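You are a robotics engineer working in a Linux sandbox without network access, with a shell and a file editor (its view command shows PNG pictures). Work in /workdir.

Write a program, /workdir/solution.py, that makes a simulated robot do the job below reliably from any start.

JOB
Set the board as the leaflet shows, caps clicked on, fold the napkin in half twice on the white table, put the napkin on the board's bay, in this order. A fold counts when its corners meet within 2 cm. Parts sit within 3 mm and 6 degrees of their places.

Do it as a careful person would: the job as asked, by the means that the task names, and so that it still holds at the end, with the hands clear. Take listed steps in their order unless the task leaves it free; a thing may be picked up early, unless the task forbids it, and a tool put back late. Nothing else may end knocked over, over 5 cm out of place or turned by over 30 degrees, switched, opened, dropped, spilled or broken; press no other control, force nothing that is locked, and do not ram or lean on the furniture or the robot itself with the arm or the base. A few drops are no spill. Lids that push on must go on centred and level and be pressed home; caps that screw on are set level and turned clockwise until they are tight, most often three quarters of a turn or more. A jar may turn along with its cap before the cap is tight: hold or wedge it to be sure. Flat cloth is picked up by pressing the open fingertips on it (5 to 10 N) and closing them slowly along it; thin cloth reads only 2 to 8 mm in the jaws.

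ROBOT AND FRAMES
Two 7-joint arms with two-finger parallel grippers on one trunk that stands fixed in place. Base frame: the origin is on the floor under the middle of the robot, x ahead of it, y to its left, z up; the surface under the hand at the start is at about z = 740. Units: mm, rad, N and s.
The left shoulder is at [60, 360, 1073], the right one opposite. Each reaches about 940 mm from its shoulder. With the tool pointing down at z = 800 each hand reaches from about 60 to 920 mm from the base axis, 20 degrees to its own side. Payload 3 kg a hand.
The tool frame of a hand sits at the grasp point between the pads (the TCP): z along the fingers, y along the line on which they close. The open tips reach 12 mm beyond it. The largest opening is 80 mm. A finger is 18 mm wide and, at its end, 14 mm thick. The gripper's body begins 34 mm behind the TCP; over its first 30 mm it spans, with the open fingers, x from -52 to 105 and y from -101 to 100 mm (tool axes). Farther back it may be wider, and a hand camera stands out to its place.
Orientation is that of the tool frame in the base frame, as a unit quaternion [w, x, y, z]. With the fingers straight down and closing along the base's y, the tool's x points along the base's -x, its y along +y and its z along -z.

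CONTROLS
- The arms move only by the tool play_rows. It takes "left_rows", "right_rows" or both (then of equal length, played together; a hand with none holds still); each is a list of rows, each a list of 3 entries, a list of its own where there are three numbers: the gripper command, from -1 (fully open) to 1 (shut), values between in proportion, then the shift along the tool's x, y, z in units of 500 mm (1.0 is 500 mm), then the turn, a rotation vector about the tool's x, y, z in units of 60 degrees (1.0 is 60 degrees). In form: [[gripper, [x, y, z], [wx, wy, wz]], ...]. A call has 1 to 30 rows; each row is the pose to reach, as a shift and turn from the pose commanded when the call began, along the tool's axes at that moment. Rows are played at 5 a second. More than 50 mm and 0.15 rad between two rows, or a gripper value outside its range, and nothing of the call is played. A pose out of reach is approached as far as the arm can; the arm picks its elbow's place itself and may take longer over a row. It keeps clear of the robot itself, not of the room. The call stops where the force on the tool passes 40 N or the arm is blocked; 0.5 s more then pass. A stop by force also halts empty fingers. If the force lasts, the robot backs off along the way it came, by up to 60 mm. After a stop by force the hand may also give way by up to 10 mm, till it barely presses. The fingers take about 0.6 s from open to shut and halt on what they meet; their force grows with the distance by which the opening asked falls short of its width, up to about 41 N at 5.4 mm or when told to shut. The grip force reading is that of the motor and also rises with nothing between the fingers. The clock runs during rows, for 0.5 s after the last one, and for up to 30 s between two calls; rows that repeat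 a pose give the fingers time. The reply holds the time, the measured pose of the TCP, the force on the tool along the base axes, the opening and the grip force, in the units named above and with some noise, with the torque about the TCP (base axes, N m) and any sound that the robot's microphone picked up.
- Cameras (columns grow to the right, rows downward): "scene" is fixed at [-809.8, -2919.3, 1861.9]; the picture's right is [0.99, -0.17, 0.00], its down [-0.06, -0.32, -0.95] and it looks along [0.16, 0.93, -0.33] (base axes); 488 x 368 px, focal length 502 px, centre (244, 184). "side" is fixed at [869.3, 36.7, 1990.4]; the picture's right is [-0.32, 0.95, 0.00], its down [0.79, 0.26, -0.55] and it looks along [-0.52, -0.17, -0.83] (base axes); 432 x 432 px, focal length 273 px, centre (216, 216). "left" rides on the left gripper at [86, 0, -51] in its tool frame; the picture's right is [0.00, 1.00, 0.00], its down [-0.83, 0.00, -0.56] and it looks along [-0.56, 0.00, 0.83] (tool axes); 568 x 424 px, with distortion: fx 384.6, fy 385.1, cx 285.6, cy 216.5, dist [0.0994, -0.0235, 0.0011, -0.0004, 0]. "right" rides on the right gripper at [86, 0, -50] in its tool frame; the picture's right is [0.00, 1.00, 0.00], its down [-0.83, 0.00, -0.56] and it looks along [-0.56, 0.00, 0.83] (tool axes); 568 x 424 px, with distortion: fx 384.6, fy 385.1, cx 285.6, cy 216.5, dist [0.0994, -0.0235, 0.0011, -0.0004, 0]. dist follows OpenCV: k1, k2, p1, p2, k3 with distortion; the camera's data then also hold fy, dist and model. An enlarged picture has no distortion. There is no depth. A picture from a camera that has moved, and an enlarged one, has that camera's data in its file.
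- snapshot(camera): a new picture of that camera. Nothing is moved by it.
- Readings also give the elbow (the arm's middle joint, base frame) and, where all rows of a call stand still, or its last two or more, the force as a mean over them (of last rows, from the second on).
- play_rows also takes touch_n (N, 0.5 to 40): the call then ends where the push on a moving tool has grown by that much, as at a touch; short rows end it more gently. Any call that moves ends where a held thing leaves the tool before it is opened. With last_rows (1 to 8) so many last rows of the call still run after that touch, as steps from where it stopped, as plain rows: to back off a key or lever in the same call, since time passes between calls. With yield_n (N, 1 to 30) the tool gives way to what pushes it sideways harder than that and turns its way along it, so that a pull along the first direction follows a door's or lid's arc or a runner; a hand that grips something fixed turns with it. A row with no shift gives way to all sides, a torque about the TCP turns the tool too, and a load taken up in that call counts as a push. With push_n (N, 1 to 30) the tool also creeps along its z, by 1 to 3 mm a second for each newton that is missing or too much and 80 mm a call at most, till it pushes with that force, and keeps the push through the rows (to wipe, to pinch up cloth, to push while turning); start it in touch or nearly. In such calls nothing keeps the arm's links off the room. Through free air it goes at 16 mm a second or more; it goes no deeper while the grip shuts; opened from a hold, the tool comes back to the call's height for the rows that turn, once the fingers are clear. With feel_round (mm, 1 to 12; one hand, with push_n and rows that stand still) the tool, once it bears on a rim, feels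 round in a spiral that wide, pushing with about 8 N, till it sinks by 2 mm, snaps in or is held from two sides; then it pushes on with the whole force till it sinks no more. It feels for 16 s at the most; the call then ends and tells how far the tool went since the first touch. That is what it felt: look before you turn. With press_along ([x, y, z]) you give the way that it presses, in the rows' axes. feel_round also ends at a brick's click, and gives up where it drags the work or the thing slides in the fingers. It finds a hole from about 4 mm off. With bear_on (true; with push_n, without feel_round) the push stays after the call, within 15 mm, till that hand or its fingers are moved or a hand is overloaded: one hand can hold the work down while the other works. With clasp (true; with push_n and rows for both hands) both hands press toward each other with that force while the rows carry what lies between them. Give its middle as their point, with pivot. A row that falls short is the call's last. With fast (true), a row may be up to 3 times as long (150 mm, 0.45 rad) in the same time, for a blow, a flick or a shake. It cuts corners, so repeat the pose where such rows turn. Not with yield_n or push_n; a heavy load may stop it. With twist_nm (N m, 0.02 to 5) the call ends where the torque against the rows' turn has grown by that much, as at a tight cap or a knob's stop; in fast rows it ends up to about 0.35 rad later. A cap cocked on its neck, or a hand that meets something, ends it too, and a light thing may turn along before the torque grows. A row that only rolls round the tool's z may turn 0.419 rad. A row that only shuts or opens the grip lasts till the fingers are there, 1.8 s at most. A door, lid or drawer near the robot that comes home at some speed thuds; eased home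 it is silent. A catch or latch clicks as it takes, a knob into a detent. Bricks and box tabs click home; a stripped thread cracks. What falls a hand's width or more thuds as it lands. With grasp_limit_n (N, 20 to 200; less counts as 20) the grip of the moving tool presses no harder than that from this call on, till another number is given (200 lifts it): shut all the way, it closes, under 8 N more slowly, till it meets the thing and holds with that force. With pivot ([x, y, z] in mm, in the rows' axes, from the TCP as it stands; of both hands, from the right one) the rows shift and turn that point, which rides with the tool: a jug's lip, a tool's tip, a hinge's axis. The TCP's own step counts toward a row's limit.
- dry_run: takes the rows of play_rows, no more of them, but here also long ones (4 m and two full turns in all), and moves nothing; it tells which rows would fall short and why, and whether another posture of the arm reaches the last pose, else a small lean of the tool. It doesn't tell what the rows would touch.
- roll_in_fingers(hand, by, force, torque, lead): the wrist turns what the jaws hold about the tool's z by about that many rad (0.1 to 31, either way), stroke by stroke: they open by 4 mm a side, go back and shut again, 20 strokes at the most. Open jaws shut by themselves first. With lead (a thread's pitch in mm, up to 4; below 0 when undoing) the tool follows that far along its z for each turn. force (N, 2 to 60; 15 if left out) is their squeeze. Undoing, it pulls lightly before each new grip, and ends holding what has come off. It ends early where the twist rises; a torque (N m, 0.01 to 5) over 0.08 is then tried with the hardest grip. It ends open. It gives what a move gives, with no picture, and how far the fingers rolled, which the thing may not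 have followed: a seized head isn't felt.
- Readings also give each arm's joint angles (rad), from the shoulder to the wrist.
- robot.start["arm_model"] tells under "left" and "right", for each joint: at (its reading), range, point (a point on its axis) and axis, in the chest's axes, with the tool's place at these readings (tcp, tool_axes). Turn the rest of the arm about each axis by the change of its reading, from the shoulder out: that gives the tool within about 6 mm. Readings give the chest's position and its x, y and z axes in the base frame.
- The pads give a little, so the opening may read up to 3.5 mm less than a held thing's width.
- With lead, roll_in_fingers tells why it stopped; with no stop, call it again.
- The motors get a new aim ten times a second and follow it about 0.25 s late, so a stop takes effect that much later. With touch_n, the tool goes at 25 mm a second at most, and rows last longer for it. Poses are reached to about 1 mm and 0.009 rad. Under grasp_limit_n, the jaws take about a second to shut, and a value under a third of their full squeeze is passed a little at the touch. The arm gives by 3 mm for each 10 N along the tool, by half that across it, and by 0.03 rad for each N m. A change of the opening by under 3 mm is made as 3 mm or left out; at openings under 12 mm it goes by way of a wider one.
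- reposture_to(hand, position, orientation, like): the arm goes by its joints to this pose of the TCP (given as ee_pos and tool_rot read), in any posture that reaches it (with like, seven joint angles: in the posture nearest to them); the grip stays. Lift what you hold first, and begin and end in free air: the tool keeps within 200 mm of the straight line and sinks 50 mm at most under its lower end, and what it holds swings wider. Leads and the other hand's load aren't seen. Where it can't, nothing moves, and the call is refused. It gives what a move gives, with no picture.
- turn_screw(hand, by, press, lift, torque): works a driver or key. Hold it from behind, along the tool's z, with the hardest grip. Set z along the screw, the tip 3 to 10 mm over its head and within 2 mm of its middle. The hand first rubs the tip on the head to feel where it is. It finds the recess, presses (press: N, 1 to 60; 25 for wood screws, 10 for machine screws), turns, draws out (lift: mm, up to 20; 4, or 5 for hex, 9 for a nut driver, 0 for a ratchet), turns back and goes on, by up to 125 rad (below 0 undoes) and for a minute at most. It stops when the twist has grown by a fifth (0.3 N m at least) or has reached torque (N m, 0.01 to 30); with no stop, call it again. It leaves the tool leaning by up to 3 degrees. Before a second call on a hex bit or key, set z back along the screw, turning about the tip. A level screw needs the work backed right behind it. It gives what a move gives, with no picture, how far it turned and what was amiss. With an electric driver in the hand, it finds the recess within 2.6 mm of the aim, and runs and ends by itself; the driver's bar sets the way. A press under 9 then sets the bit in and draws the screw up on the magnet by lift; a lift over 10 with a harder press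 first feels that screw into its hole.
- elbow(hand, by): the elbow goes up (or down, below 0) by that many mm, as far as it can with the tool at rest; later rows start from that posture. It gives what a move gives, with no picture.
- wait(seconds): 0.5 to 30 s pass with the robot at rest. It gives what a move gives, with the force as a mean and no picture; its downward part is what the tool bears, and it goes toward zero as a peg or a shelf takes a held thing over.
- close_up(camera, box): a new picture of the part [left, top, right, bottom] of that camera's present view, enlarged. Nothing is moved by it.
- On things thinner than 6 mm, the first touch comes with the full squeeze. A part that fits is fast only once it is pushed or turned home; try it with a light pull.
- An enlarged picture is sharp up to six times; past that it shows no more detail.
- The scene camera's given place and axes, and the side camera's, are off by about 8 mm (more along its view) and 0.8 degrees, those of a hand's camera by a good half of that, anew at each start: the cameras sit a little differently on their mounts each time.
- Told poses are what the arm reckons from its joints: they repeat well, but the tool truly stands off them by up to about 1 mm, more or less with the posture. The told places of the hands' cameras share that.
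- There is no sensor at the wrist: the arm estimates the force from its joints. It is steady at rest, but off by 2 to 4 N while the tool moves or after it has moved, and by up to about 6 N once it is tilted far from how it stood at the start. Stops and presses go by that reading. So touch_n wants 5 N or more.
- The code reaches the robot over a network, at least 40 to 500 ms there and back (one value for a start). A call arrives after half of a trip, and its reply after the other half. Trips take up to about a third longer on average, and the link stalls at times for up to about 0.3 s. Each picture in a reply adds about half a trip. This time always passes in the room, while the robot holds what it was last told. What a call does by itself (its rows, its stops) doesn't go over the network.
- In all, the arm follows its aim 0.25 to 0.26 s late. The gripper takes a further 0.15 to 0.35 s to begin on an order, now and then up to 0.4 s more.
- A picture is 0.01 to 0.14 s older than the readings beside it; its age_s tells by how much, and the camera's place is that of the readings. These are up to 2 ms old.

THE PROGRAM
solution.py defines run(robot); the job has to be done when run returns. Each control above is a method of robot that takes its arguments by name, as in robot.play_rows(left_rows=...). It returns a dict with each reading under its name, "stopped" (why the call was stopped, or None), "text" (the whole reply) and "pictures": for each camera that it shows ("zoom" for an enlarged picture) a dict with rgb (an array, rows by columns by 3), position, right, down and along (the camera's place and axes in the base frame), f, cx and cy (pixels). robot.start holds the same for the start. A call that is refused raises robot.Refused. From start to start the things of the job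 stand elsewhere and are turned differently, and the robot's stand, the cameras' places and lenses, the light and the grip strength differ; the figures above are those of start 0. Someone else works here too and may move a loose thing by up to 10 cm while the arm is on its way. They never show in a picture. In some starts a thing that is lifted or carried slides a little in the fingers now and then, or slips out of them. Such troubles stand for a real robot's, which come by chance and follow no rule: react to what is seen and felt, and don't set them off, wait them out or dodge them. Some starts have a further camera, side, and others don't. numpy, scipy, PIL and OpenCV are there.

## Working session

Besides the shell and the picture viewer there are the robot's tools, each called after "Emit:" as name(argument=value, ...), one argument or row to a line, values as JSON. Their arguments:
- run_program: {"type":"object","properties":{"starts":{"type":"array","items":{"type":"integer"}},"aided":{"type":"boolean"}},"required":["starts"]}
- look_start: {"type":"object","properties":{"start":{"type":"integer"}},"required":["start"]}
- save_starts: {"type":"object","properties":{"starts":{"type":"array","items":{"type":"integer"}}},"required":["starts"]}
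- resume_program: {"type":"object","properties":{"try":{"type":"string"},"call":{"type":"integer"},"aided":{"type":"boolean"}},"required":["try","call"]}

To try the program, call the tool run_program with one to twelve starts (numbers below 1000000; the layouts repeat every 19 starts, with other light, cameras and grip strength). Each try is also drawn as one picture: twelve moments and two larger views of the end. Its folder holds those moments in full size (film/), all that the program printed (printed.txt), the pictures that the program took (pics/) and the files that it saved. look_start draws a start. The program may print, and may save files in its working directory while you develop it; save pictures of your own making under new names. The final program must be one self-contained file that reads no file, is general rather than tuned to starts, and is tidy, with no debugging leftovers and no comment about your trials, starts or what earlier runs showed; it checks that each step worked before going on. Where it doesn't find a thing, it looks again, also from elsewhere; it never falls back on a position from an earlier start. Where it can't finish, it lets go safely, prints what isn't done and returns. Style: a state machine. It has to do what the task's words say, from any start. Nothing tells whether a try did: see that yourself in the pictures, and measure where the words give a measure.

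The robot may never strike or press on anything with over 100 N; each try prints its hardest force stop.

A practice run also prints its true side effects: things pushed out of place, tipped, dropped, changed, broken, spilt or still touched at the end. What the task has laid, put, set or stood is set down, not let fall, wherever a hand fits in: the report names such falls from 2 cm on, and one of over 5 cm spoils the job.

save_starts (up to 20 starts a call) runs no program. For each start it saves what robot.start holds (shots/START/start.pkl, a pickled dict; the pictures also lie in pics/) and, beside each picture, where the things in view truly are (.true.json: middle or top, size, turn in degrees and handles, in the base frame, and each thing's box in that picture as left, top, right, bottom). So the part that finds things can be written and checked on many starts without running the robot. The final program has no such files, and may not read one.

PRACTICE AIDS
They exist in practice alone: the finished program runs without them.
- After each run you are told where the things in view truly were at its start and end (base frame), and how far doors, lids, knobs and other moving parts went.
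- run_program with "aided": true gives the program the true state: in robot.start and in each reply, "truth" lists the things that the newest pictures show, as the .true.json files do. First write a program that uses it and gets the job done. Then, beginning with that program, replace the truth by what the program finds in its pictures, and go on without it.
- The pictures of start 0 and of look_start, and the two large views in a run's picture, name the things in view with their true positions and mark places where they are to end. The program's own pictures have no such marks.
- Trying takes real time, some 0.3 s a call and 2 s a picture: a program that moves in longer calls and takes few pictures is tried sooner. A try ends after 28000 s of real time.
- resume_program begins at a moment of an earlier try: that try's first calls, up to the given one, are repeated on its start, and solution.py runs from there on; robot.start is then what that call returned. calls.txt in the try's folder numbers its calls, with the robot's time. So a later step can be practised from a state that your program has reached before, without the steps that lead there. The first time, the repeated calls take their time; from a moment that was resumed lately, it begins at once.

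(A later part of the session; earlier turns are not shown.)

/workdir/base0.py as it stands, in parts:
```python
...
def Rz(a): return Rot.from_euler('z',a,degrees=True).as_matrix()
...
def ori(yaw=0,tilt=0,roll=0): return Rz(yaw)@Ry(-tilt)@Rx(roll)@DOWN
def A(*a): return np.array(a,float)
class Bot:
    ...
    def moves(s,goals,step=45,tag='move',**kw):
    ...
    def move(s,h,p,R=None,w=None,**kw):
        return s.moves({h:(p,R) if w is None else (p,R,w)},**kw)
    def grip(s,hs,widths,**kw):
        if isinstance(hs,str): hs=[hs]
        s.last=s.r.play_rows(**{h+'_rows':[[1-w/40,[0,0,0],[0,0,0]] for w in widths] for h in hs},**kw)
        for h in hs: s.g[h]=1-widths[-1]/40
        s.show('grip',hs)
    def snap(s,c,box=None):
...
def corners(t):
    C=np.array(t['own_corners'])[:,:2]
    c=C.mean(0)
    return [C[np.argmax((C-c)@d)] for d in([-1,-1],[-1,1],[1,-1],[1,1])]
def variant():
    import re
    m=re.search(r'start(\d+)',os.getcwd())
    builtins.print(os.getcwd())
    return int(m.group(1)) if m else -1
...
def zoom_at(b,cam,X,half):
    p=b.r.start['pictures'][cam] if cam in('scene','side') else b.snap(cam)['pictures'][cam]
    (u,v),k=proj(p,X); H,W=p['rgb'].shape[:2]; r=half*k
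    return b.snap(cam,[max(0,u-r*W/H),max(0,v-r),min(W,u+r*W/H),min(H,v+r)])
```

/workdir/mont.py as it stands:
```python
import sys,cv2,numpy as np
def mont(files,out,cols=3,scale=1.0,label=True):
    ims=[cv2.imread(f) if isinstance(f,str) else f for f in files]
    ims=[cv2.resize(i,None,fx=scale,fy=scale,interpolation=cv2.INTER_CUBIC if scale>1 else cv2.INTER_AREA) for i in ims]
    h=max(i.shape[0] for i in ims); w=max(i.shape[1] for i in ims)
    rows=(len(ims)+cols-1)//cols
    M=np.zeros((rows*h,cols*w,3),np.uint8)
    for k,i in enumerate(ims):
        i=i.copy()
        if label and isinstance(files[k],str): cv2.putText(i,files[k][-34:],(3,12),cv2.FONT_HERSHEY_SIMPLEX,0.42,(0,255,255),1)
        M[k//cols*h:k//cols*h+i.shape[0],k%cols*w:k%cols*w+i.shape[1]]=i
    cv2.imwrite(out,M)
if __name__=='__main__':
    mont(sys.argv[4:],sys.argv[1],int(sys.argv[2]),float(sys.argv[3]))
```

```bash
cd /workdir; for s in 25 44 63; do echo == $s; cut -c1-230 runs/005_start$s/log.txt | tail -n +3; done; python3 mont.py v/a.png 4 0.75 $(ls runs/005_start25/pics/*.png | grep -v 000_ )
```

```text
== 25
move t=5.8 real=8 None right p=[610.0, -29.6, 753.5] F=[-0.8, 1.3, -0.5] w=45.1 gf=0.1
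grip t=7.0 real=12 None right p=[610.9, -28.9, 753.2] F=[-3.3, -0.2, 9.9] w=45.1 gf=0.2
grip t=11.0 real=26 None right p=[610.9, -28.7, 753.2] F=[-3.6, 0.5, 9.2] w=2.1 gf=33.4
move t=12.1 real=29 None right p=[609.6, -29.9, 753.3] F=[0.6, 1.9, 1.3] w=2.1 gf=32.8
   snap 1 right [[401, 224, 741], [400, -36, 742], [623, -41, 740], [664, 213, 741]] 756.0 0.97
move t=13.4 real=36 None left p=[627.3, 209.4, 753.8] F=[2.2, 1.1, 2.5] w=45.1 gf=0.1
grip t=14.6 real=40 None left p=[628.0, 209.0, 753.4] F=[-0.1, 1.5, 10.0] w=45.1 gf=0.0
grip t=17.5 real=50 None left p=[628.4, 208.7, 753.4] F=[0.0, 1.4, 10.3] w=1.8 gf=26.7
move t=18.5 real=55 None left p=[625.9, 209.9, 753.5] F=[2.9, -0.7, 1.8] w=1.8 gf=26.2
   snap 2 left [[425, 241, 741], [398, -18, 742], [622, -42, 740], [641, 214, 740]] 756.0 0.91
path t=21.4 real=67 None right p=[519.8, -22.6, 833.6] F=[2.1, 0.6, -2.4] w=2.1 gf=32.8 left p=[537.2, 217.2, 834.3] F=[3.1, -1.1, -0.4] w=1.8 gf=26.2
   snap 3 right [[425, 241, 741], [398, -18, 742], [524, -33, 806], [542, 222, 806]] 836.0 0.54
   snap 4 scene [[425, 241, 741], [398, -18, 742], [524, -33, 806], [542, 222, 806]] 836.0 0.54
path t=24.6 real=84 None right p=[428.7, -14.9, 759.5] F=[0.2, 0.6, -1.3] w=2.1 gf=33.1 left p=[446.5, 224.8, 759.3] F=[0.8, -0.1, 0.2] w=1.8 gf=26.1
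   snap 5 right [[413, 236, 741], [408, -24, 742], [443, -26, 742], [461, 227, 742]] 768.0 0.42
   snap 6 left [[413, 236, 741], [408, -24, 742], [443, -26, 742], [461, 227, 742]] 768.0 0.42
grip t=27.5 real=98 None right p=[429.0, -14.8, 760.0] F=[0.1, 0.2, -1.2] w=80.0 gf=0.0 left p=[446.8, 224.8, 759.6] F=[1.0, 0.3, -0.1] w=79.8 gf=0.0
   snap 7 right [[413, 236, 741], [408, -24, 742], [441, -26, 743], [452, 226, 743]] 758.0 0.43
   snap 8 left [[413, 236, 741], [408, -24, 742], [441, -26, 743], [452, 226, 743]] 758.0 0.43
move t=30.4 real=110 None right p=[349.7, -8.0, 757.7] F=[2.0, 1.9, -0.8] w=80.0 gf=0.0 left p=[367.9, 231.2, 758.1] F=[1.4, -1.0, -0.8] w=79.8 gf=0.0
move t=32.0 real=115 None right p=[349.5, -8.0, 817.8] F=[0.9, 1.2, -1.7] w=80.0 gf=0.1 left p=[366.7, 230.9, 817.5] F=[1.9, 1.2, -1.6] w=79.8 gf=0.0
   snap 9 right [[413, 236, 741], [408, -24, 742], [441, -25, 743], [436, 228, 743]] 758.0 0.45
   snap 10 left [[413, 236, 741], [408, -24, 742], [441, -25, 743], [436, 228, 743]] 758.0 0.45
move t=35.7 real=121 None left p=[477.8, 108.6, 939.8] F=[0.6, -0.3, -1.8] w=79.8 gf=0.0 right p=[497.8, -301.6, 1000.1] F=[0.1, 1.1, -1.1] w=80.0 gf=0.1
   snap 11 left [[413, 236, 741], [408, -24, 742], [441, -25, 743], [436, 228, 743]] 758.0 0.45
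== 44
move t=6.3 real=10 None right p=[617.2, -19.1, 754.0] F=[0.4, 1.1, 3.2] w=45.0 gf=0.7
grip t=7.6 real=13 None right p=[617.2, -19.1, 753.9] F=[-0.9, 1.4, 8.9] w=45.1 gf=1.0
grip t=20.6 real=53 None right p=[617.9, -19.3, 753.9] F=[-0.6, -0.6, 9.4] w=0.0 gf=33.1
move t=21.6 real=57 None right p=[616.2, -19.9, 753.8] F=[1.2, -0.2, 4.0] w=0.0 gf=32.6
   snap 1 right [[408, 219, 741], [398, -41, 742], [622, -30, 740], [670, 201, 741]] 756.0 1.0
move t=22.9 real=62 None left p=[632.9, 198.6, 753.7] F=[0.5, 0.5, 2.9] w=45.1 gf=0.0
grip t=24.1 real=67 None left p=[633.4, 198.2, 753.5] F=[-1.5, 1.3, 9.4] w=45.1 gf=0.5
grip t=28.1 real=83 None left p=[633.1, 198.0, 753.7] F=[-1.1, 0.1, 9.3] w=1.8 gf=41.3
move t=29.1 real=87 None left p=[632.4, 198.7, 753.8] F=[1.0, 0.7, 3.0] w=1.8 gf=41.9
   snap 2 left [[429, 242, 741], [400, -16, 742], [622, -30, 740], [660, 195, 741]] 756.0 0.97
path t=30.4 real=94 stopped in row 3 (right hand): the held thing left the tool; the commanded pose is now the measured one right p=[610.0, -19.6, 783.9] F=[0.9, 0.2, 0.0] w=0.0 gf=32.9 left p=[625.3, 200.4, 784.9] F=[-1.4, -1.3, 
   snap 3 right [[427, 245, 741], [403, -14, 742], [648, -33, 741], [647, 191, 754]] 783.0 0.98
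   snap 4 scene [[427, 245, 741], [403, -14, 742], [648, -33, 741], [647, 190, 753]] 783.0 0.98
== 63
move t=6.2 real=12 None right p=[614.2, -32.3, 753.5] F=[0.2, 0.8, 4.7] w=38.4 gf=0.1
grip t=7.5 real=16 None right p=[614.4, -32.1, 753.3] F=[-0.1, -0.1, 8.3] w=38.4 gf=0.1
grip t=10.3 real=25 None right p=[614.6, -31.8, 753.4] F=[2.5, 0.5, 8.0] w=0.0 gf=23.3
move t=11.4 real=29 None right p=[613.6, -32.4, 753.3] F=[1.6, -0.1, 3.8] w=0.0 gf=23.8
   snap 1 right [[396, 232, 741], [388, -28, 742], [639, -40, 740], [659, 216, 741]] 742.0 1.0
move t=12.9 real=36 None left p=[631.4, 210.8, 753.6] F=[-1.9, 0.5, 0.3] w=37.9 gf=0.1
grip t=14.3 real=40 None left p=[631.9, 210.7, 753.3] F=[-4.8, 1.7, 10.2] w=37.9 gf=0.0
grip t=17.1 real=50 None left p=[632.6, 210.5, 753.3] F=[-2.1, -1.2, 9.2] w=0.0 gf=23.1
move t=18.2 real=54 None left p=[631.2, 211.0, 753.5] F=[0.5, -1.8, 2.5] w=0.0 gf=23.8
   snap 2 left [[422, 248, 741], [388, -10, 742], [639, -40, 740], [644, 217, 740]] 747.0 1.0
path t=21.4 real=61 None right p=[519.9, -24.6, 839.2] F=[1.0, 0.4, -0.5] w=0.0 gf=23.9 left p=[537.2, 220.2, 837.9] F=[-0.8, -0.2, -1.1] w=0.0 gf=23.4
   snap 3 right [[421, 247, 741], [387, -11, 742], [644, -38, 741], [668, 211, 741]] 746.0 1.0
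   snap 4 scene [[421, 247, 741], [387, -11, 742], [644, -38, 741], [668, 211, 741]] 746.0 1.0
path t=24.9 real=67 None right p=[425.5, -15.5, 759.8] F=[1.8, -0.2, -0.2] w=0.0 gf=23.1 left p=[442.3, 226.8, 759.6] F=[-1.3, 0.1, -0.9] w=0.0 gf=23.7
   snap 5 right [[421, 247, 741], [387, -11, 742], [644, -38, 741], [668, 211, 741]] 746.0 1.0
   snap 6 left [[421, 247, 741], [387, -11, 742], [644, -38, 741], [668, 211, 741]] 746.0 1.0
grip t=27.6 real=74 None right p=[425.6, -15.7, 759.4] F=[2.5, 0.7, 0.2] w=79.5 gf=0.0 left p=[442.4, 226.7, 759.9] F=[-1.0, 0.0, -0.9] w=79.5 gf=0.0
   snap 7 right [[421, 247, 741], [387, -11, 742], [644, -38, 741], [668, 211, 741]] 746.0 1.0
   snap 8 left [[421, 247, 741], [387, -11, 742], [644, -38, 741], [668, 211, 741]] 746.0 1.0
move t=29.9 real=79 None right p=[425.5, -16.2, 818.9] F=[3.7, -0.6, -0.2] w=79.5 gf=0.1 left p=[442.4, 227.2, 819.9] F=[-0.2, 1.3, -1.4] w=79.5 gf=0.1
   snap 9 right [[421, 247, 741], [387, -11, 742], [644, -38, 741], [668, 211, 741]] 746.0 1.0
   snap 10 left [[421, 247, 741], [387, -11, 742], [644, -38, 741], [668, 211, 741]] 746.0 1.0
move t=33.8 real=85 None left p=[477.9, 108.7, 939.5] F=[-0.4, 1.2, -1.5] w=79.5 gf=0.1 right p=[500.3, -299.5, 1000.8] F=[-1.1, 0.8, -1.5] w=79.5 gf=0.1
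   snap 11 left [[421, 247, 741], [387, -11, 742], [644, -38, 741], [668, 211, 741]] 746.0 1.0
```

View /workdir/v/a.png

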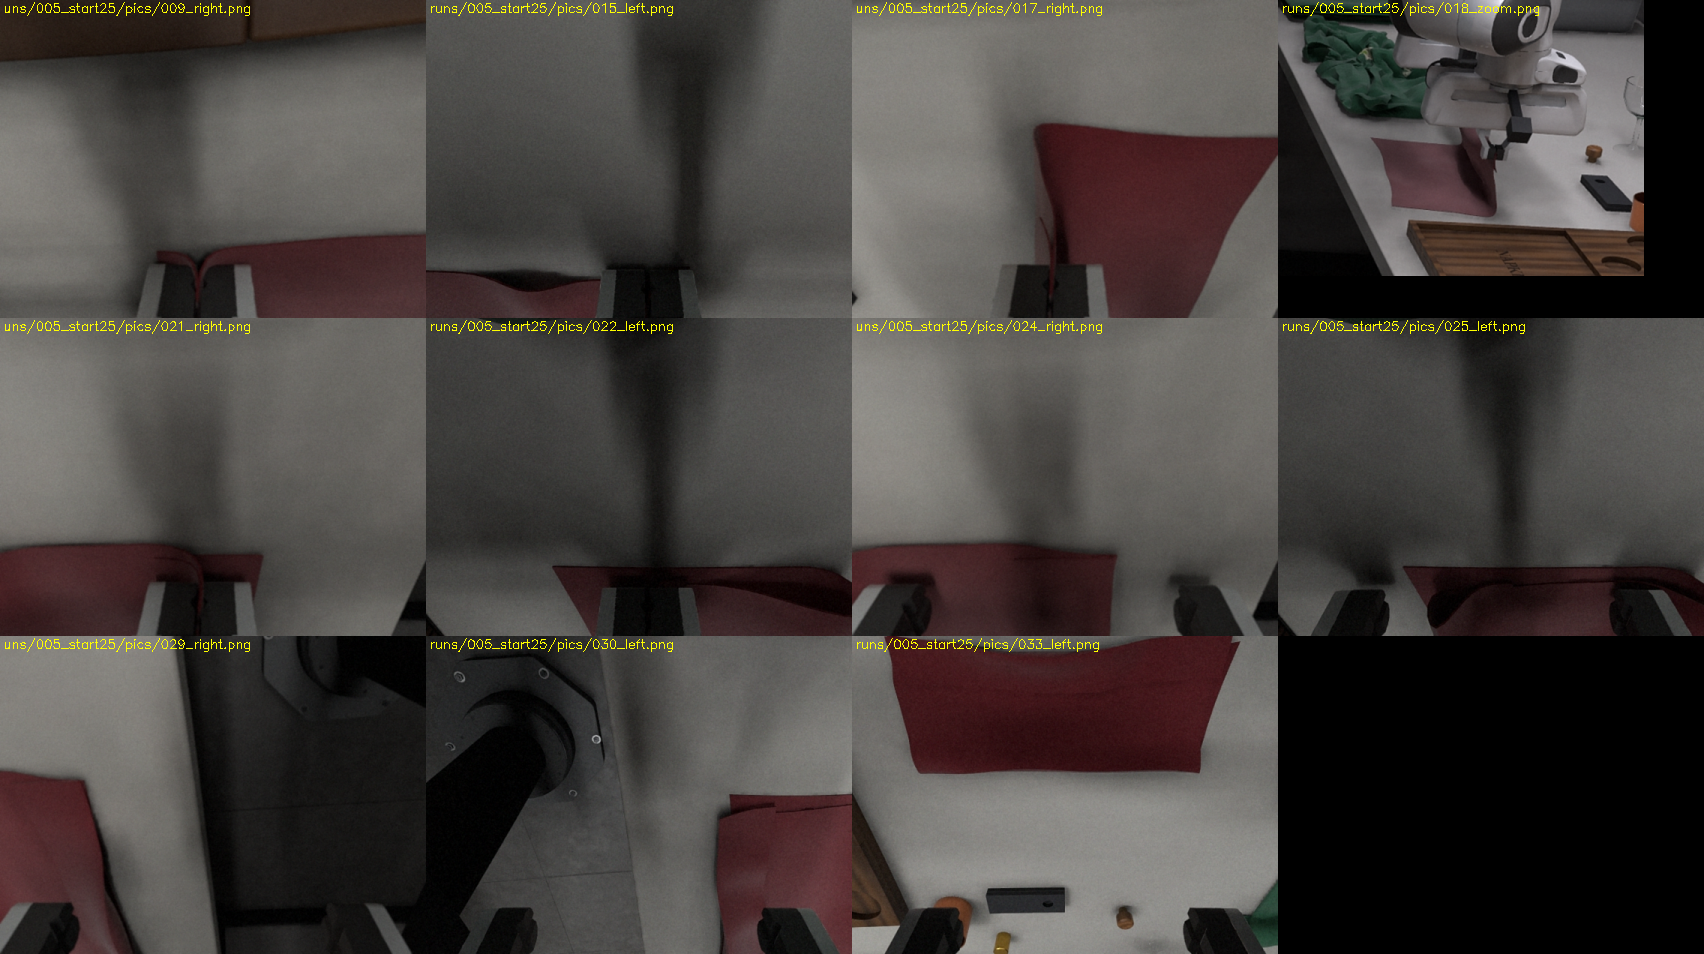

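```bash
cd /workdir
ls runs/005_start6/pics/*.png | grep -v 000_; python3 mont.py v/a.png 3 1.1 $(ls runs/005_start6/pics/*zoom.png);  python3 mont.py v/b.png 3 1.1 $(ls runs/005_start6/pics/*left.png | tail -3)
```

```text
runs/005_start6/pics/003_right.png
runs/005_start6/pics/004_zoom.png
runs/005_start6/pics/007_right.png
runs/005_start6/pics/008_zoom.png
runs/005_start6/pics/010_right.png
runs/005_start6/pics/011_zoom.png
runs/005_start6/pics/014_right.png
runs/005_start6/pics/015_zoom.png
runs/005_start6/pics/017_right.png
runs/005_start6/pics/018_zoom.png
runs/005_start6/pics/021_right.png
runs/005_start6/pics/022_zoom.png
runs/005_start6/pics/024_right.png
runs/005_start6/pics/025_zoom.png
runs/005_start6/pics/029_left.png
runs/005_start6/pics/030_zoom.png
runs/005_start6/pics/032_left.png
runs/005_start6/pics/033_zoom.png
runs/005_start6/pics/037_left.png
runs/005_start6/pics/039_left.png
runs/005_start6/pics/042_left.png
```

View /workdir/v/a.png

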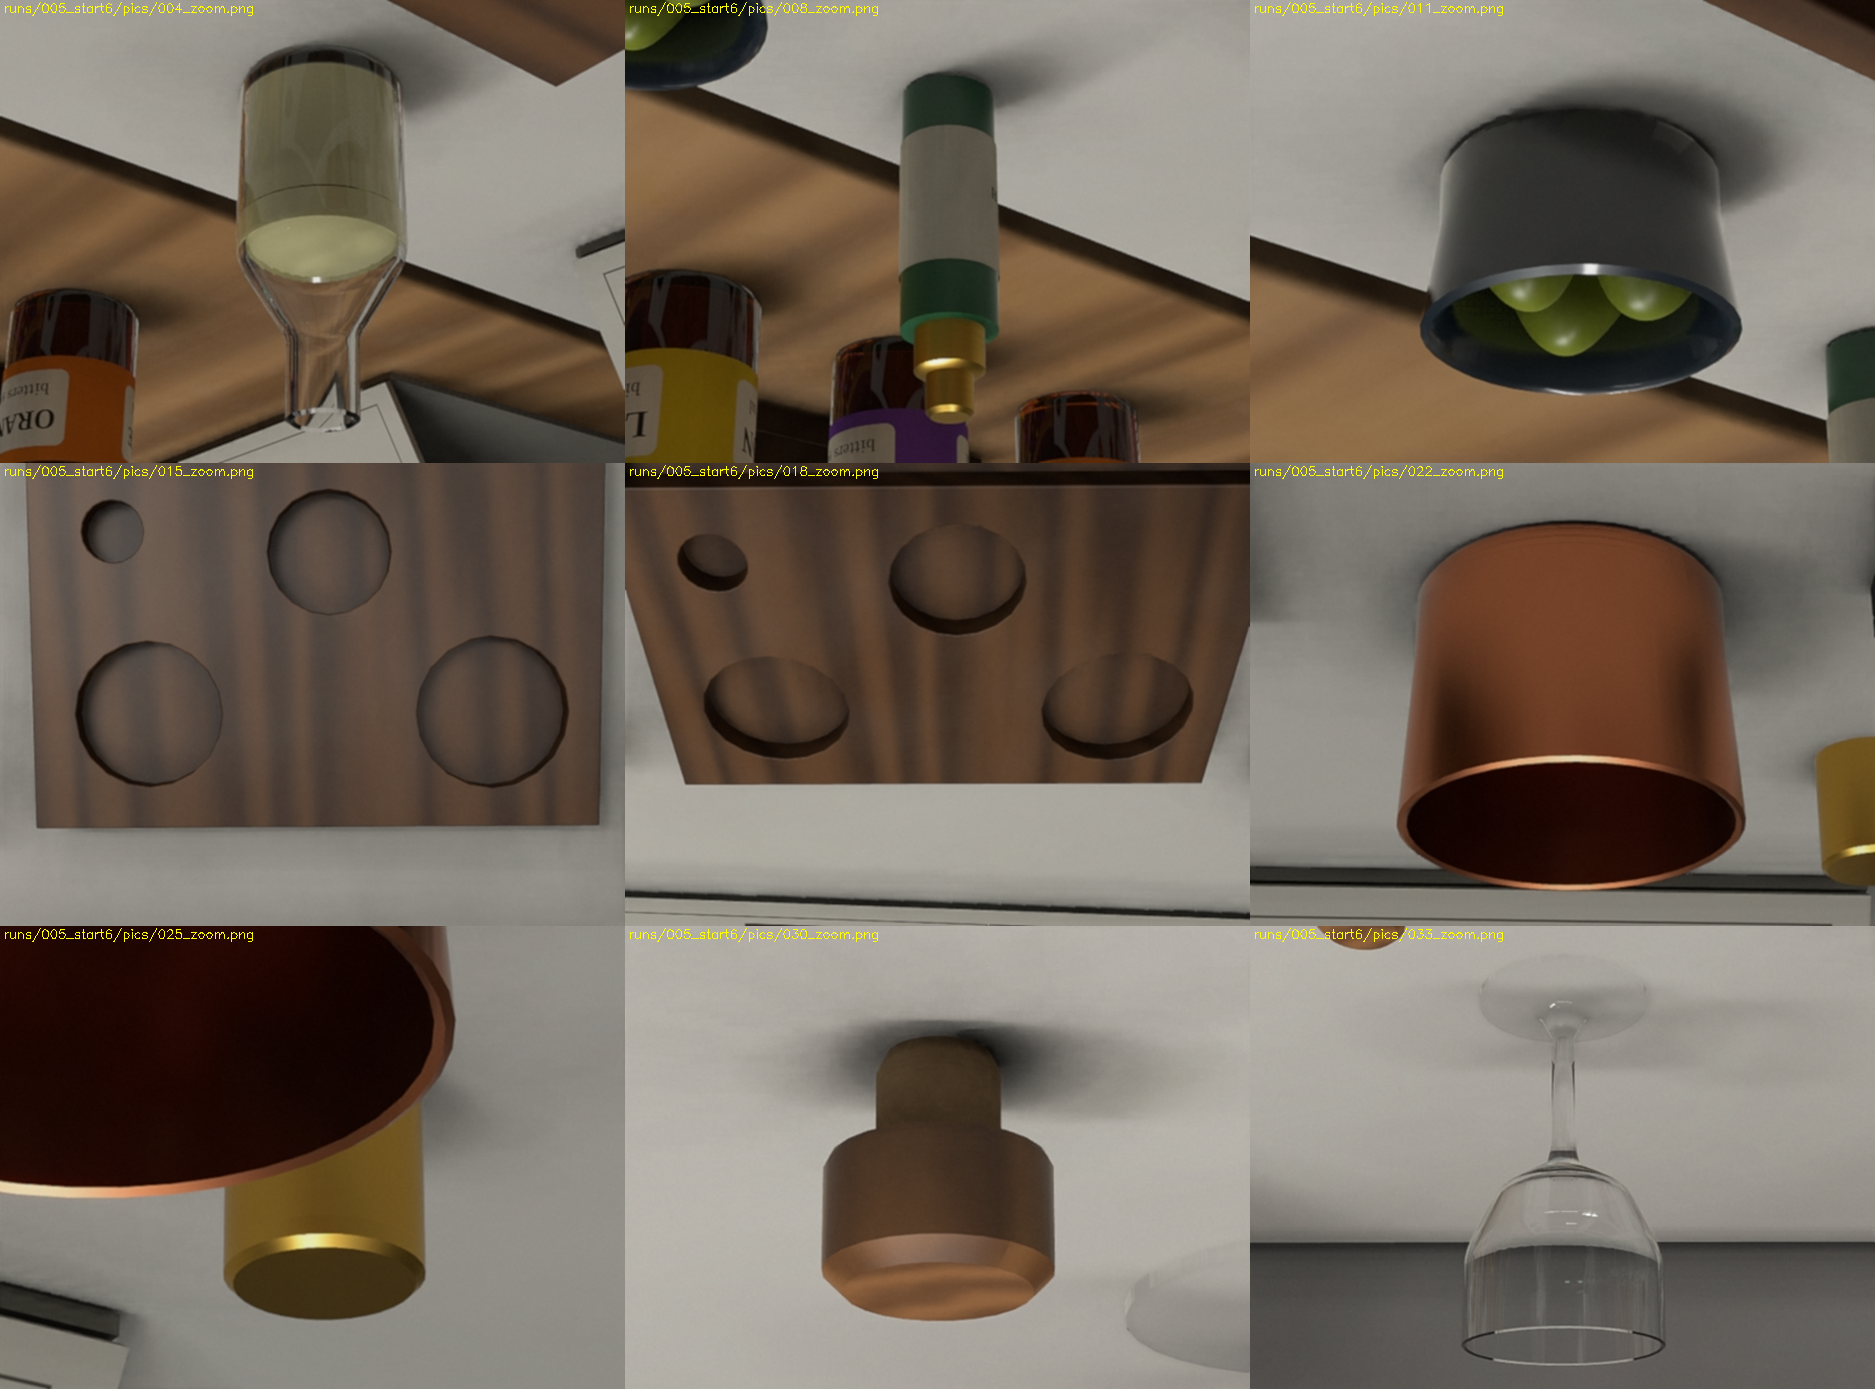

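View /workdir/v/b.png

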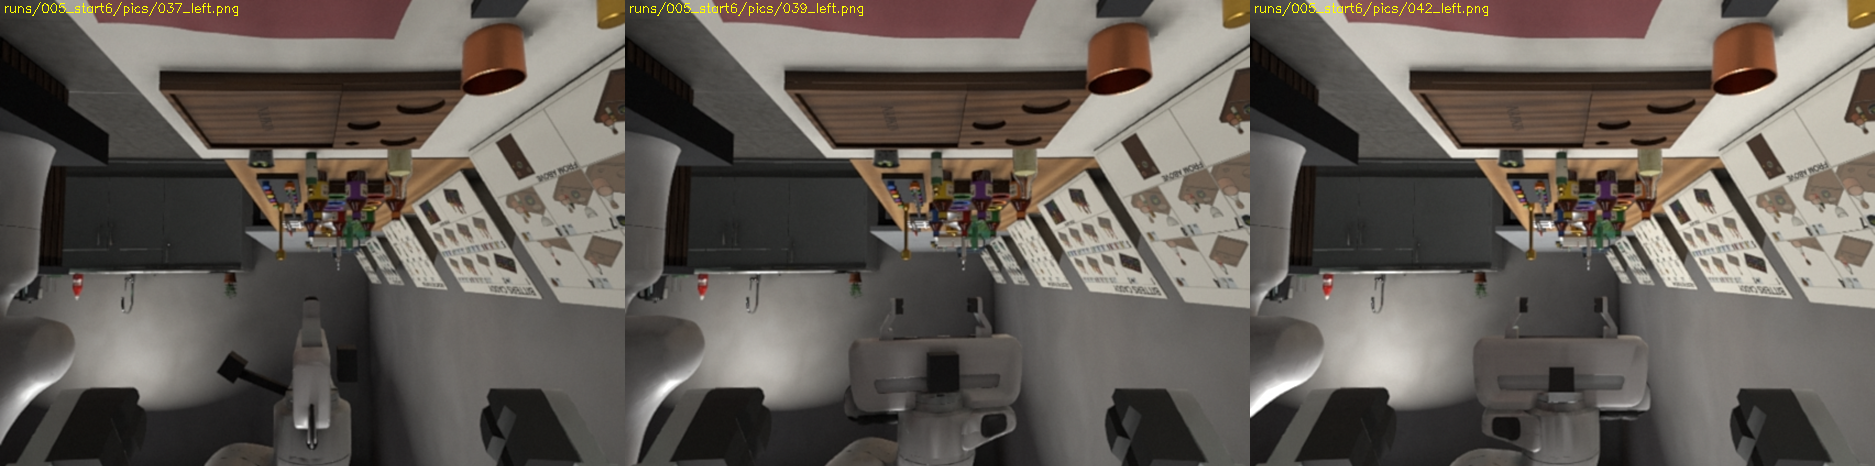

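```bash
cd /workdir; cat > dev.py <<'EOF'
import numpy as np, cv2, pickle, glob, json
from scipy.spatial.transform import Rotation as Rot
np.set_printoptions(suppress=True,precision=2,linewidth=200)
def q2R(q): return Rot.from_quat([q[1],q[2],q[3],q[0]]).as_matrix()
def load(run,n):
    o=pickle.load(open(f'runs/{run}/snap{n:03d}.pkl','rb')); p=list(o['pictures'].values())[0]
    return o,p
def project(p,X):
    d=np.asarray(X,float)-p['position']; z=d@p['along']; x=d@p['right']/z; y=d@p['down']/z
    if 'dist' in p:
        k1,k2,p1,p2,k3=p['dist']; r2=x*x+y*y; k=1+k1*r2+k2*r2**2+k3*r2**3
        x,y=x*k+2*p1*x*y+p2*(r2+2*x*x),y*k+p1*(r2+2*y*y)+2*p2*x*y
    return np.stack([p['cx']+p['f']*x,p['cy']+p.get('fy',p['f'])*y],-1)
def plane(p,o,a,b,ra,rb,res,grid=10,gain=1.0):
    """picture rectified onto the plane o+s*a+t*b; s to the right, t up"""
    s=np.arange(ra[0],ra[1],res); t=np.arange(rb[1],rb[0],-res)
    X=np.array(o,float)+s[None,:,None]*np.array(a,float)+t[:,None,None]*np.array(b,float)
    uv=project(p,X).astype(np.float32)
    im=cv2.remap(p['rgb'][...,::-1].copy(),uv[...,0],uv[...,1],cv2.INTER_CUBIC)
    im=np.clip(im*gain,0,255).astype(np.uint8)
    if grid:
        for g in range(int(np.ceil(ra[0]/grid))*grid,int(ra[1]),grid):
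            c=int(round((g-ra[0])/res)); im[::4,c]=(0,255,255); cv2.putText(im,str(g),(c+1,10),0,0.33,(0,255,0),1)
        for g in range(int(np.ceil(rb[0]/grid))*grid+grid,int(rb[1]),grid):
            r=int(round((rb[1]-g)/res)); im[r,::4]=(0,255,255); cv2.putText(im,str(g),(0,r-1),0,0.33,(0,255,0),1)
    return im
EOF
python3 - <<'EOF'
from dev import *
from mont import mont
ims=[]
for n,ax in((19,0),(20,1),(21,1)):
    o,p=load('005_start6',n); st=o['state']; R=q2R(st['right_tool_rot']); P=np.array(st['right_ee_pos'])
    ims.append(plane(p,P,R[:,ax],-R[:,2],(-130,130),(-20,200),0.42,20,1.6))
mont(ims,'v/a.png',3,1)
EOF
```

```text
(no output)
```

View /workdir/v/a.png

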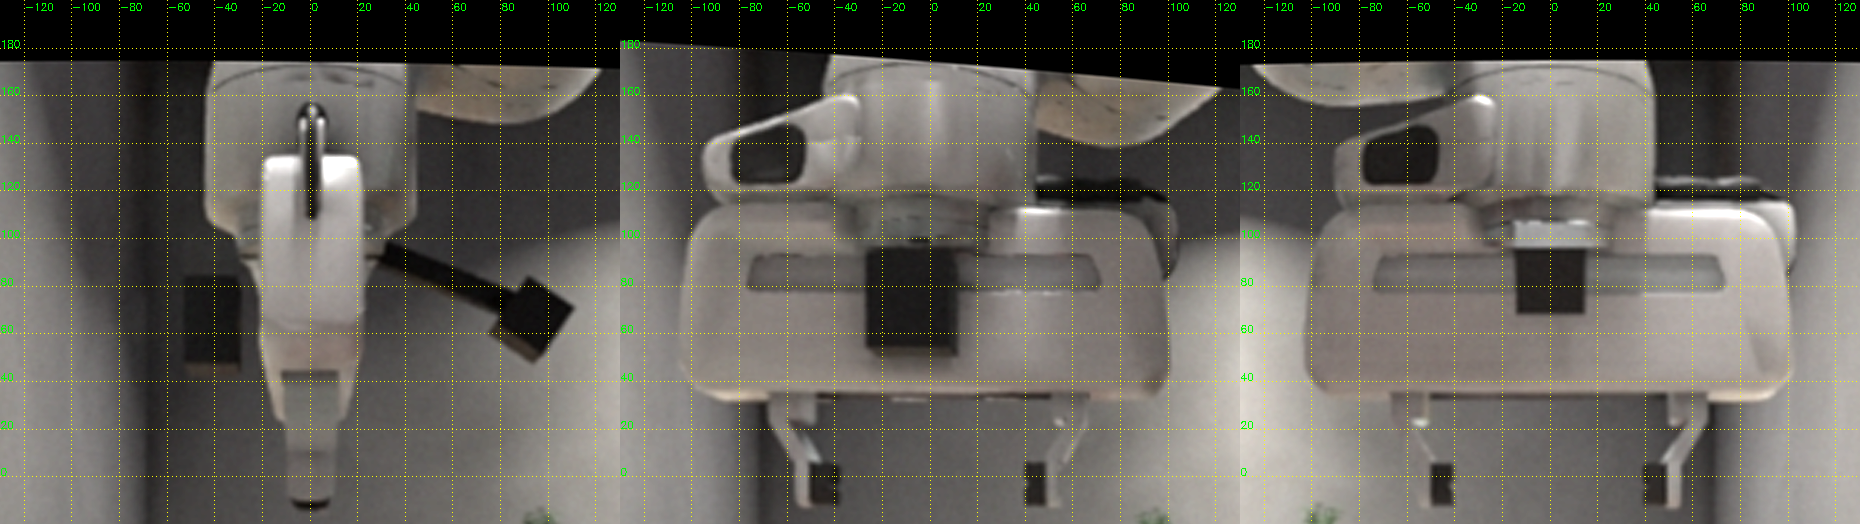

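```bash
cd /workdir
cat base0.py > solution.py; cat >> solution.py <<'EOF'
def pinch(b,G,R,w,z,f=9):
    H=list(G)
    b.moves({h:([*G[h],830],R[h],w) for h in H})
    b.moves({h:([*G[h],z+6],R[h],w) for h in H},step=25)
    b.moves({h:([*G[h],z],R[h],w) for h in H},step=3)
    b.grip(H,[w]*3,push_n=f)
    b.grip(H,list(np.linspace(w,0,9))+[0],push_n=f)
    b.snap(H[-1])
def lay(b,G,R,end,d,w,zt,zend,turn=0):
    """lift; lay down moving along d; the centre of the ridge ends at end"""
    H=list(G); c=np.mean([G[h] for h in H],0)
    hang=131-w/2
    b.moves({h:([*G[h],752+hang+25],R[h]) for h in H},step=12)
    zoom_at(b,'scene',[*c,800],200)
    Q=Rz(turn); off={h:Q[:2,:2]@(G[h]-c) for h in H}; R={h:Q@R[h] for h in H}
    run=1.35*hang
    b.moves({h:([*(end-d*run+off[h]),zt+12+hang+18],R[h]) for h in H},step=15)
    b.moves({h:([*(end+off[h]),zend],R[h]) for h in H},step=10)
    b.snap(H[-1])
    b.grip(H,[30,80,80])
    b.moves({h:([*(end+off[h]),zend+70],R[h]) for h in H},step=20)
def overview(b,c):
    b.moves({'left':([c[0]+10,c[1],960],ori(0,-15),80),'right':([480,-350,1000],ori(0),80)})
    b.snap('left')
    return np.array(b.truth['napkin']['own_corners'])[:,:2]
def run(robot):
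    b=Bot(robot)
    T={t['name']:t for t in robot.start['truth']}
    v=variant()//19
    nr,nl,fr,fl=corners(T['napkin'])
    ex=(fr+fl-nr-nl); ex/=np.linalg.norm(ex); ey=np.array([-ex[1],ex[0]]); yaw=np.degrees(np.arctan2(ex[1],ex[0]))
    c=(nr+nl+fr+fl)/4
    iy,w,w2,two={1:(14,60,70,0),2:(30,70,60,0),3:(20,60,60,1)}[v]
    G={'right':(nr+fr)/2+ey*iy,'left':(nl+fl)/2-ey*iy}
    R={'right':ori(yaw+90),'left':ori(yaw-90)}
    pinch(b,G,R,w,753)
    end=c-ex*(65-w/2)
    lay(b,G,R,end,-ex,w,740,758)
    C=overview(b,c)
    ridge=end-ex*(w/2)
    m=(C.mean(0)+ridge)/2
    m=m+ey*((C.mean(0)-m)@ey)
    if two:
        G={'right':m-ex*52,'left':m+ex*52}; R={'right':ori(yaw,-15),'left':ori(yaw+180,-15)}
        b.move('left',[*(m+ex*60),900],ori(yaw+90,0)); b.move('left',[*(m+ex*60),900],R['left'])
    else:
        G={'left':m}; R={'left':ori(yaw)}
    pinch(b,G,R,w2,755)
    end=m+ey*(65-w2/2)
    lay(b,G,R,end,ey,w2,740,761)
    if two:
        b.move('right',[480,-350,1000],ori(0)); b.move('left',[*(m+ex*60),900],ori(yaw+90,0))
    C=overview(b,m)
    g=end+ey*(w2/2-36)
    G={'left':g}; R={'left':ori(yaw)}
    pinch(b,G,R,55,758)
    bay=np.array(T["board's bay"]['top'][:2])
    lay(b,G,R,bay+A(0,65-36),A(0,1),55,753,774,-yaw)
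    overview(b,bay)
EOF
```

```text
(no output)
```

Emit:
run_program(
  starts=[25,44,63],
  aided=true,
)

```text
start 25: the program crashed; ended at 81 s after 40 calls; force stops 0; side effects: mb napkin is still touched; picture: runs/006_start25/film.png
truly, at the start (base frame, mm): small martini glass middle [814.0, 233.0, 796.0], turned 113.0 degrees; copper cup middle [731.0, -47.0, 761.0], turned 79.0 degrees; olive dish middle [473.0, -387.0, 753.0], turned 62.0 degrees; vermouth atomiser middle [561.0, -405.0, 778.0], turned 94.0 degrees; small carafe middle [713.0, -374.0, 784.0], turned -126.0 degrees; carafe stopper middle [737.0, 184.0, 752.0], turned 158.0 degrees; atomiser cap middle [798.0, 13.0, 752.0], turned -44.0 degrees; napkin middle [521.0, 95.0, 740.0], its own corners [[396.0, 239.0, 741.0], [377.0, -20.0, 742.0], [639.0, -42.0, 741.0], [658.0, 217.0, 741.0]], 100% lying open; white table top [725.0, 360.0, 740.0], turned 90.0 degrees; board's bay top [500.0, -210.0, 753.0], turned -90.0 degrees; small holder middle [710.0, 54.0, 746.0], turned -90.0 degrees; martini board middle [565.0, -210.0, 751.0], turned -90.0 degrees; lemon bitters bottle middle [575.0, -545.0, 792.0], turned 12.0 degrees; plum bitters bottle middle [657.0, -545.0, 792.0], turned 12.0 degrees; orange dasher middle [514.0, -570.0, 772.0], turned 90.0 degrees; orange bitters bottle middle [740.0, -545.0, 792.0], turned 0.0 degrees
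truly, at the end (base frame, mm): small martini glass middle [814.0, 233.0, 796.0], turned 113.0 degrees; copper cup middle [731.0, -47.0, 761.0], turned 79.0 degrees; olive dish middle [473.0, -387.0, 753.0], turned 62.0 degrees; vermouth atomiser middle [561.0, -405.0, 778.0], turned 94.0 degrees; small carafe middle [713.0, -374.0, 784.0], turned -126.0 degrees; carafe stopper middle [737.0, 184.0, 752.0], turned 158.0 degrees; napkin middle [508.0, -205.0, 838.0], its own corners [[537.0, -200.0, 763.0], [555.0, -189.0, 768.0], [590.0, -212.0, 798.0], [527.0, -192.0, 794.0]], 10% lying open; white table top [725.0, 360.0, 740.0], turned 90.0 degrees; board's bay top [500.0, -210.0, 753.0], turned -90.0 degrees; martini board middle [565.0, -210.0, 751.0], turned -90.0 degrees; lemon bitters bottle middle [575.0, -545.0, 792.0], turned 12.0 degrees; orange dasher middle [514.0, -570.0, 772.0], turned 90.0 degrees; plum bitters bottle middle [657.0, -545.0, 792.0], turned 12.0 degrees; small holder middle [710.0, 54.0, 746.0], turned -90.0 degrees; orange bitters bottle middle [740.0, -545.0, 792.0], turned 0.0 degrees; dasher holder middle [488.0, -695.0, 747.0], turned -90.0 degrees
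/workdir/runs/006_start25
Traceback (most recent call last):
  File "solution.py", line 139, in run
    lay(b,G,R,bay+A(0,65-36),A(0,1),55,753,774,-yaw)
    ~~~^^^^^^^^^^^^^^^^^^^^^^^^^^^^^^^^^^^^^^^^^^^^^
  File "solution.py", line 98, in lay
    b.moves({h:([*(end-d*run+off[h]),zt+12+hang+18],R[h]) for h in H},step=15)
    ~~~~~~~^^^^^^^^^^^^^^^^^^^^^^^^^^^^^^^^^^^^^^^^^^^^^^^^^^^^^^^^^^^^^^^^^^^
  File "solution.py", line 48, in moves
    return s.path({h:[(p0+d*k/n,R0@Rot.from_rotvec(w*k/n).as_matrix(),g) for k in range(1,n+1)] for h,(p0,R0,d,w,g) in seg.items()},tag,**kw)
           ~~~~~~^^^^^^^^^^^^^^^^^^^^^^^^^^^^^^^^^^^^^^^^^^^^^^^^^^^^^^^^^^^^^^^^^^^^^^^^^^^^^^^^^^^^^^^^^^^^^^^^^^^^^^^^^^^^^^^^^^^^^^^^^^^^
  File "solution.py", line 36, in path
    s.last=s.r.play_rows(**args,**kw)
           ~~~~~~~~~~~~~^^^^^^^^^^^^^
Refused: row 1 steps farther than a row can; nothing moved

start 44: the program crashed; ended at 73 s after 40 calls; force stops 0; side effects: mb napkin is still touched; picture: runs/006_start44/film.png
truly, at the start (base frame, mm): small martini glass middle [814.0, 233.0, 796.0], turned 113.0 degrees; copper cup middle [731.0, -47.0, 761.0], turned 79.0 degrees; olive dish middle [473.0, -387.0, 753.0], turned 62.0 degrees; vermouth atomiser middle [561.0, -405.0, 778.0], turned 94.0 degrees; small carafe middle [713.0, -374.0, 784.0], turned -126.0 degrees; carafe stopper middle [737.0, 184.0, 752.0], turned 158.0 degrees; atomiser cap middle [798.0, 13.0, 752.0], turned -44.0 degrees; napkin middle [521.0, 95.0, 740.0], its own corners [[396.0, 239.0, 741.0], [377.0, -20.0, 742.0], [639.0, -42.0, 741.0], [658.0, 217.0, 741.0]], 100% lying open; white table top [725.0, 360.0, 740.0], turned 90.0 degrees; board's bay top [500.0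, -210.0, 753.0], turned -90.0 degrees; martini board middle [565.0, -210.0, 751.0], turned -90.0 degrees; lemon bitters bottle middle [575.0, -545.0, 792.0], turned 12.0 degrees; small holder middle [710.0, 54.0, 746.0], turned -90.0 degrees; plum bitters bottle middle [657.0, -545.0, 792.0], turned 12.0 degrees; orange bitters bottle middle [740.0, -545.0, 792.0], turned 0.0 degrees; dasher holder middle [488.0, -695.0, 747.0], turned -90.0 degrees
truly, at the end (base frame, mm): small martini glass middle [814.0, 233.0, 796.0], turned 113.0 degrees; copper cup middle [731.0, -47.0, 761.0], turned 79.0 degrees; olive dish middle [473.0, -387.0, 753.0], turned 62.0 degrees; vermouth atomiser middle [561.0, -405.0, 778.0], turned 94.0 degrees; small carafe middle [713.0, -374.0, 784.0], turned -126.0 degrees; carafe stopper middle [737.0, 184.0, 752.0], turned 158.0 degrees; napkin middle [491.0, -190.0, 814.0], its own corners [[403.0, -125.0, 763.0], [503.0, -129.0, 762.0], [575.0, -231.0, 761.0], [527.0, -161.0, 800.0]], 19% lying open; white table top [725.0, 360.0, 740.0], turned 90.0 degrees; board's bay top [500.0, -210.0, 753.0], turned -90.0 degrees; martini board middle [565.0, -210.0, 751.0], turned -90.0 degrees; lemon bitters bottle middle [575.0, -545.0, 792.0], turned 12.0 degrees; orange dasher middle [514.0, -570.0, 772.0], turned 90.0 degrees; plum bitters bottle middle [657.0, -545.0, 792.0], turned 12.0 degrees; small holder middle [710.0, 54.0, 746.0], turned -90.0 degrees; orange bitters bottle middle [740.0, -545.0, 792.0], turned 0.0 degrees; dasher holder middle [488.0, -695.0, 747.0], turned -90.0 degrees
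/workdir/runs/006_start44
Traceback (most recent call last):
  File "solution.py", line 139, in run
    lay(b,G,R,bay+A(0,65-36),A(0,1),55,753,774,-yaw)
    ~~~^^^^^^^^^^^^^^^^^^^^^^^^^^^^^^^^^^^^^^^^^^^^^
  File "solution.py", line 98, in lay
    b.moves({h:([*(end-d*run+off[h]),zt+12+hang+18],R[h]) for h in H},step=15)
    ~~~~~~~^^^^^^^^^^^^^^^^^^^^^^^^^^^^^^^^^^^^^^^^^^^^^^^^^^^^^^^^^^^^^^^^^^^
  File "solution.py", line 48, in moves
    return s.path({h:[(p0+d*k/n,R0@Rot.from_rotvec(w*k/n).as_matrix(),g) for k in range(1,n+1)] for h,(p0,R0,d,w,g) in seg.items()},tag,**kw)
           ~~~~~~^^^^^^^^^^^^^^^^^^^^^^^^^^^^^^^^^^^^^^^^^^^^^^^^^^^^^^^^^^^^^^^^^^^^^^^^^^^^^^^^^^^^^^^^^^^^^^^^^^^^^^^^^^^^^^^^^^^^^^^^^^^^
  File "solution.py", line 36, in path
    s.last=s.r.play_rows(**args,**kw)
           ~~~~~~~~~~~~~^^^^^^^^^^^^^
Refused: row 1 steps farther than a row can; nothing moved

start 63: the program crashed; ended at 44 s after 21 calls; force stops 0; side effects: none; picture: runs/006_start63/film.png
truly, at the start (base frame, mm): small martini glass middle [814.0, 234.0, 796.0], turned 113.0 degrees; copper cup middle [731.0, -46.0, 761.0], turned 79.0 degrees; olive dish middle [473.0, -387.0, 753.0], turned 62.0 degrees; vermouth atomiser middle [561.0, -405.0, 778.0], turned 94.0 degrees; small carafe middle [714.0, -374.0, 784.0], turned -126.0 degrees; carafe stopper middle [737.0, 184.0, 752.0], turned 158.0 degrees; atomiser cap middle [798.0, 13.0, 752.0], turned -44.0 degrees; napkin middle [521.0, 96.0, 740.0], its own corners [[396.0, 239.0, 741.0], [377.0, -20.0, 742.0], [639.0, -42.0, 741.0], [658.0, 217.0, 741.0]], 100% lying open; white table top [725.0, 360.0, 740.0], turned 90.0 degrees; board's bay top [500.0, -210.0, 753.0], turned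 -90.0 degrees; small holder middle [710.0, 54.0, 746.0], turned -90.0 degrees; martini board middle [565.0, -210.0, 751.0], turned -90.0 degrees; lemon bitters bottle middle [575.0, -545.0, 792.0], turned 12.0 degrees; plum bitters bottle middle [657.0, -545.0, 792.0], turned 12.0 degrees
truly, at the end (base frame, mm): small martini glass middle [814.0, 234.0, 796.0], turned 113.0 degrees; copper cup middle [731.0, -46.0, 761.0], turned 79.0 degrees; olive dish middle [473.0, -387.0, 753.0], turned 62.0 degrees; vermouth atomiser middle [561.0, -405.0, 778.0], turned 94.0 degrees; small carafe middle [714.0, -374.0, 784.0], turned -126.0 degrees; carafe stopper middle [737.0, 184.0, 752.0], turned 158.0 degrees; atomiser cap middle [798.0, 13.0, 752.0], turned -44.0 degrees; napkin middle [541.0, 88.0, 742.0], its own corners [[596.0, 229.0, 741.0], [614.0, -30.0, 741.0], [602.0, -41.0, 741.0], [593.0, 214.0, 742.0]], 53% lying open; white table top [725.0, 360.0, 740.0], turned 90.0 degrees; board's bay top [500.0, -210.0, 753.0], turned -90.0 degrees; small holder middle [710.0, 54.0, 746.0], turned -90.0 degrees; martini board middle [565.0, -210.0, 751.0], turned -90.0 degrees; lemon bitters bottle middle [575.0, -545.0, 792.0], turned 12.0 degrees; plum bitters bottle middle [657.0, -545.0, 792.0], turned 12.0 degrees; orange bitters bottle middle [740.0, -545.0, 792.0], turned 0.0 degrees
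/workdir/runs/006_start63
Traceback (most recent call last):
  File "solution.py", line 129, in run
    pinch(b,G,R,w2,755)
    ~~~~~^^^^^^^^^^^^^^
  File "solution.py", line 86, in pinch
    b.moves({h:([*G[h],z],R[h],w) for h in H},step=3)
    ~~~~~~~^^^^^^^^^^^^^^^^^^^^^^^^^^^^^^^^^^^^^^^^^^
  File "solution.py", line 48, in moves
    return s.path({h:[(p0+d*k/n,R0@Rot.from_rotvec(w*k/n).as_matrix(),g) for k in range(1,n+1)] for h,(p0,R0,d,w,g) in seg.items()},tag,**kw)
           ~~~~~~^^^^^^^^^^^^^^^^^^^^^^^^^^^^^^^^^^^^^^^^^^^^^^^^^^^^^^^^^^^^^^^^^^^^^^^^^^^^^^^^^^^^^^^^^^^^^^^^^^^^^^^^^^^^^^^^^^^^^^^^^^^^
  File "solution.py", line 36, in path
    s.last=s.r.play_rows(**args,**kw)
           ~~~~~~~~~~~~~^^^^^^^^^^^^^
Refused: row 1 steps farther than a row can; nothing moved
```

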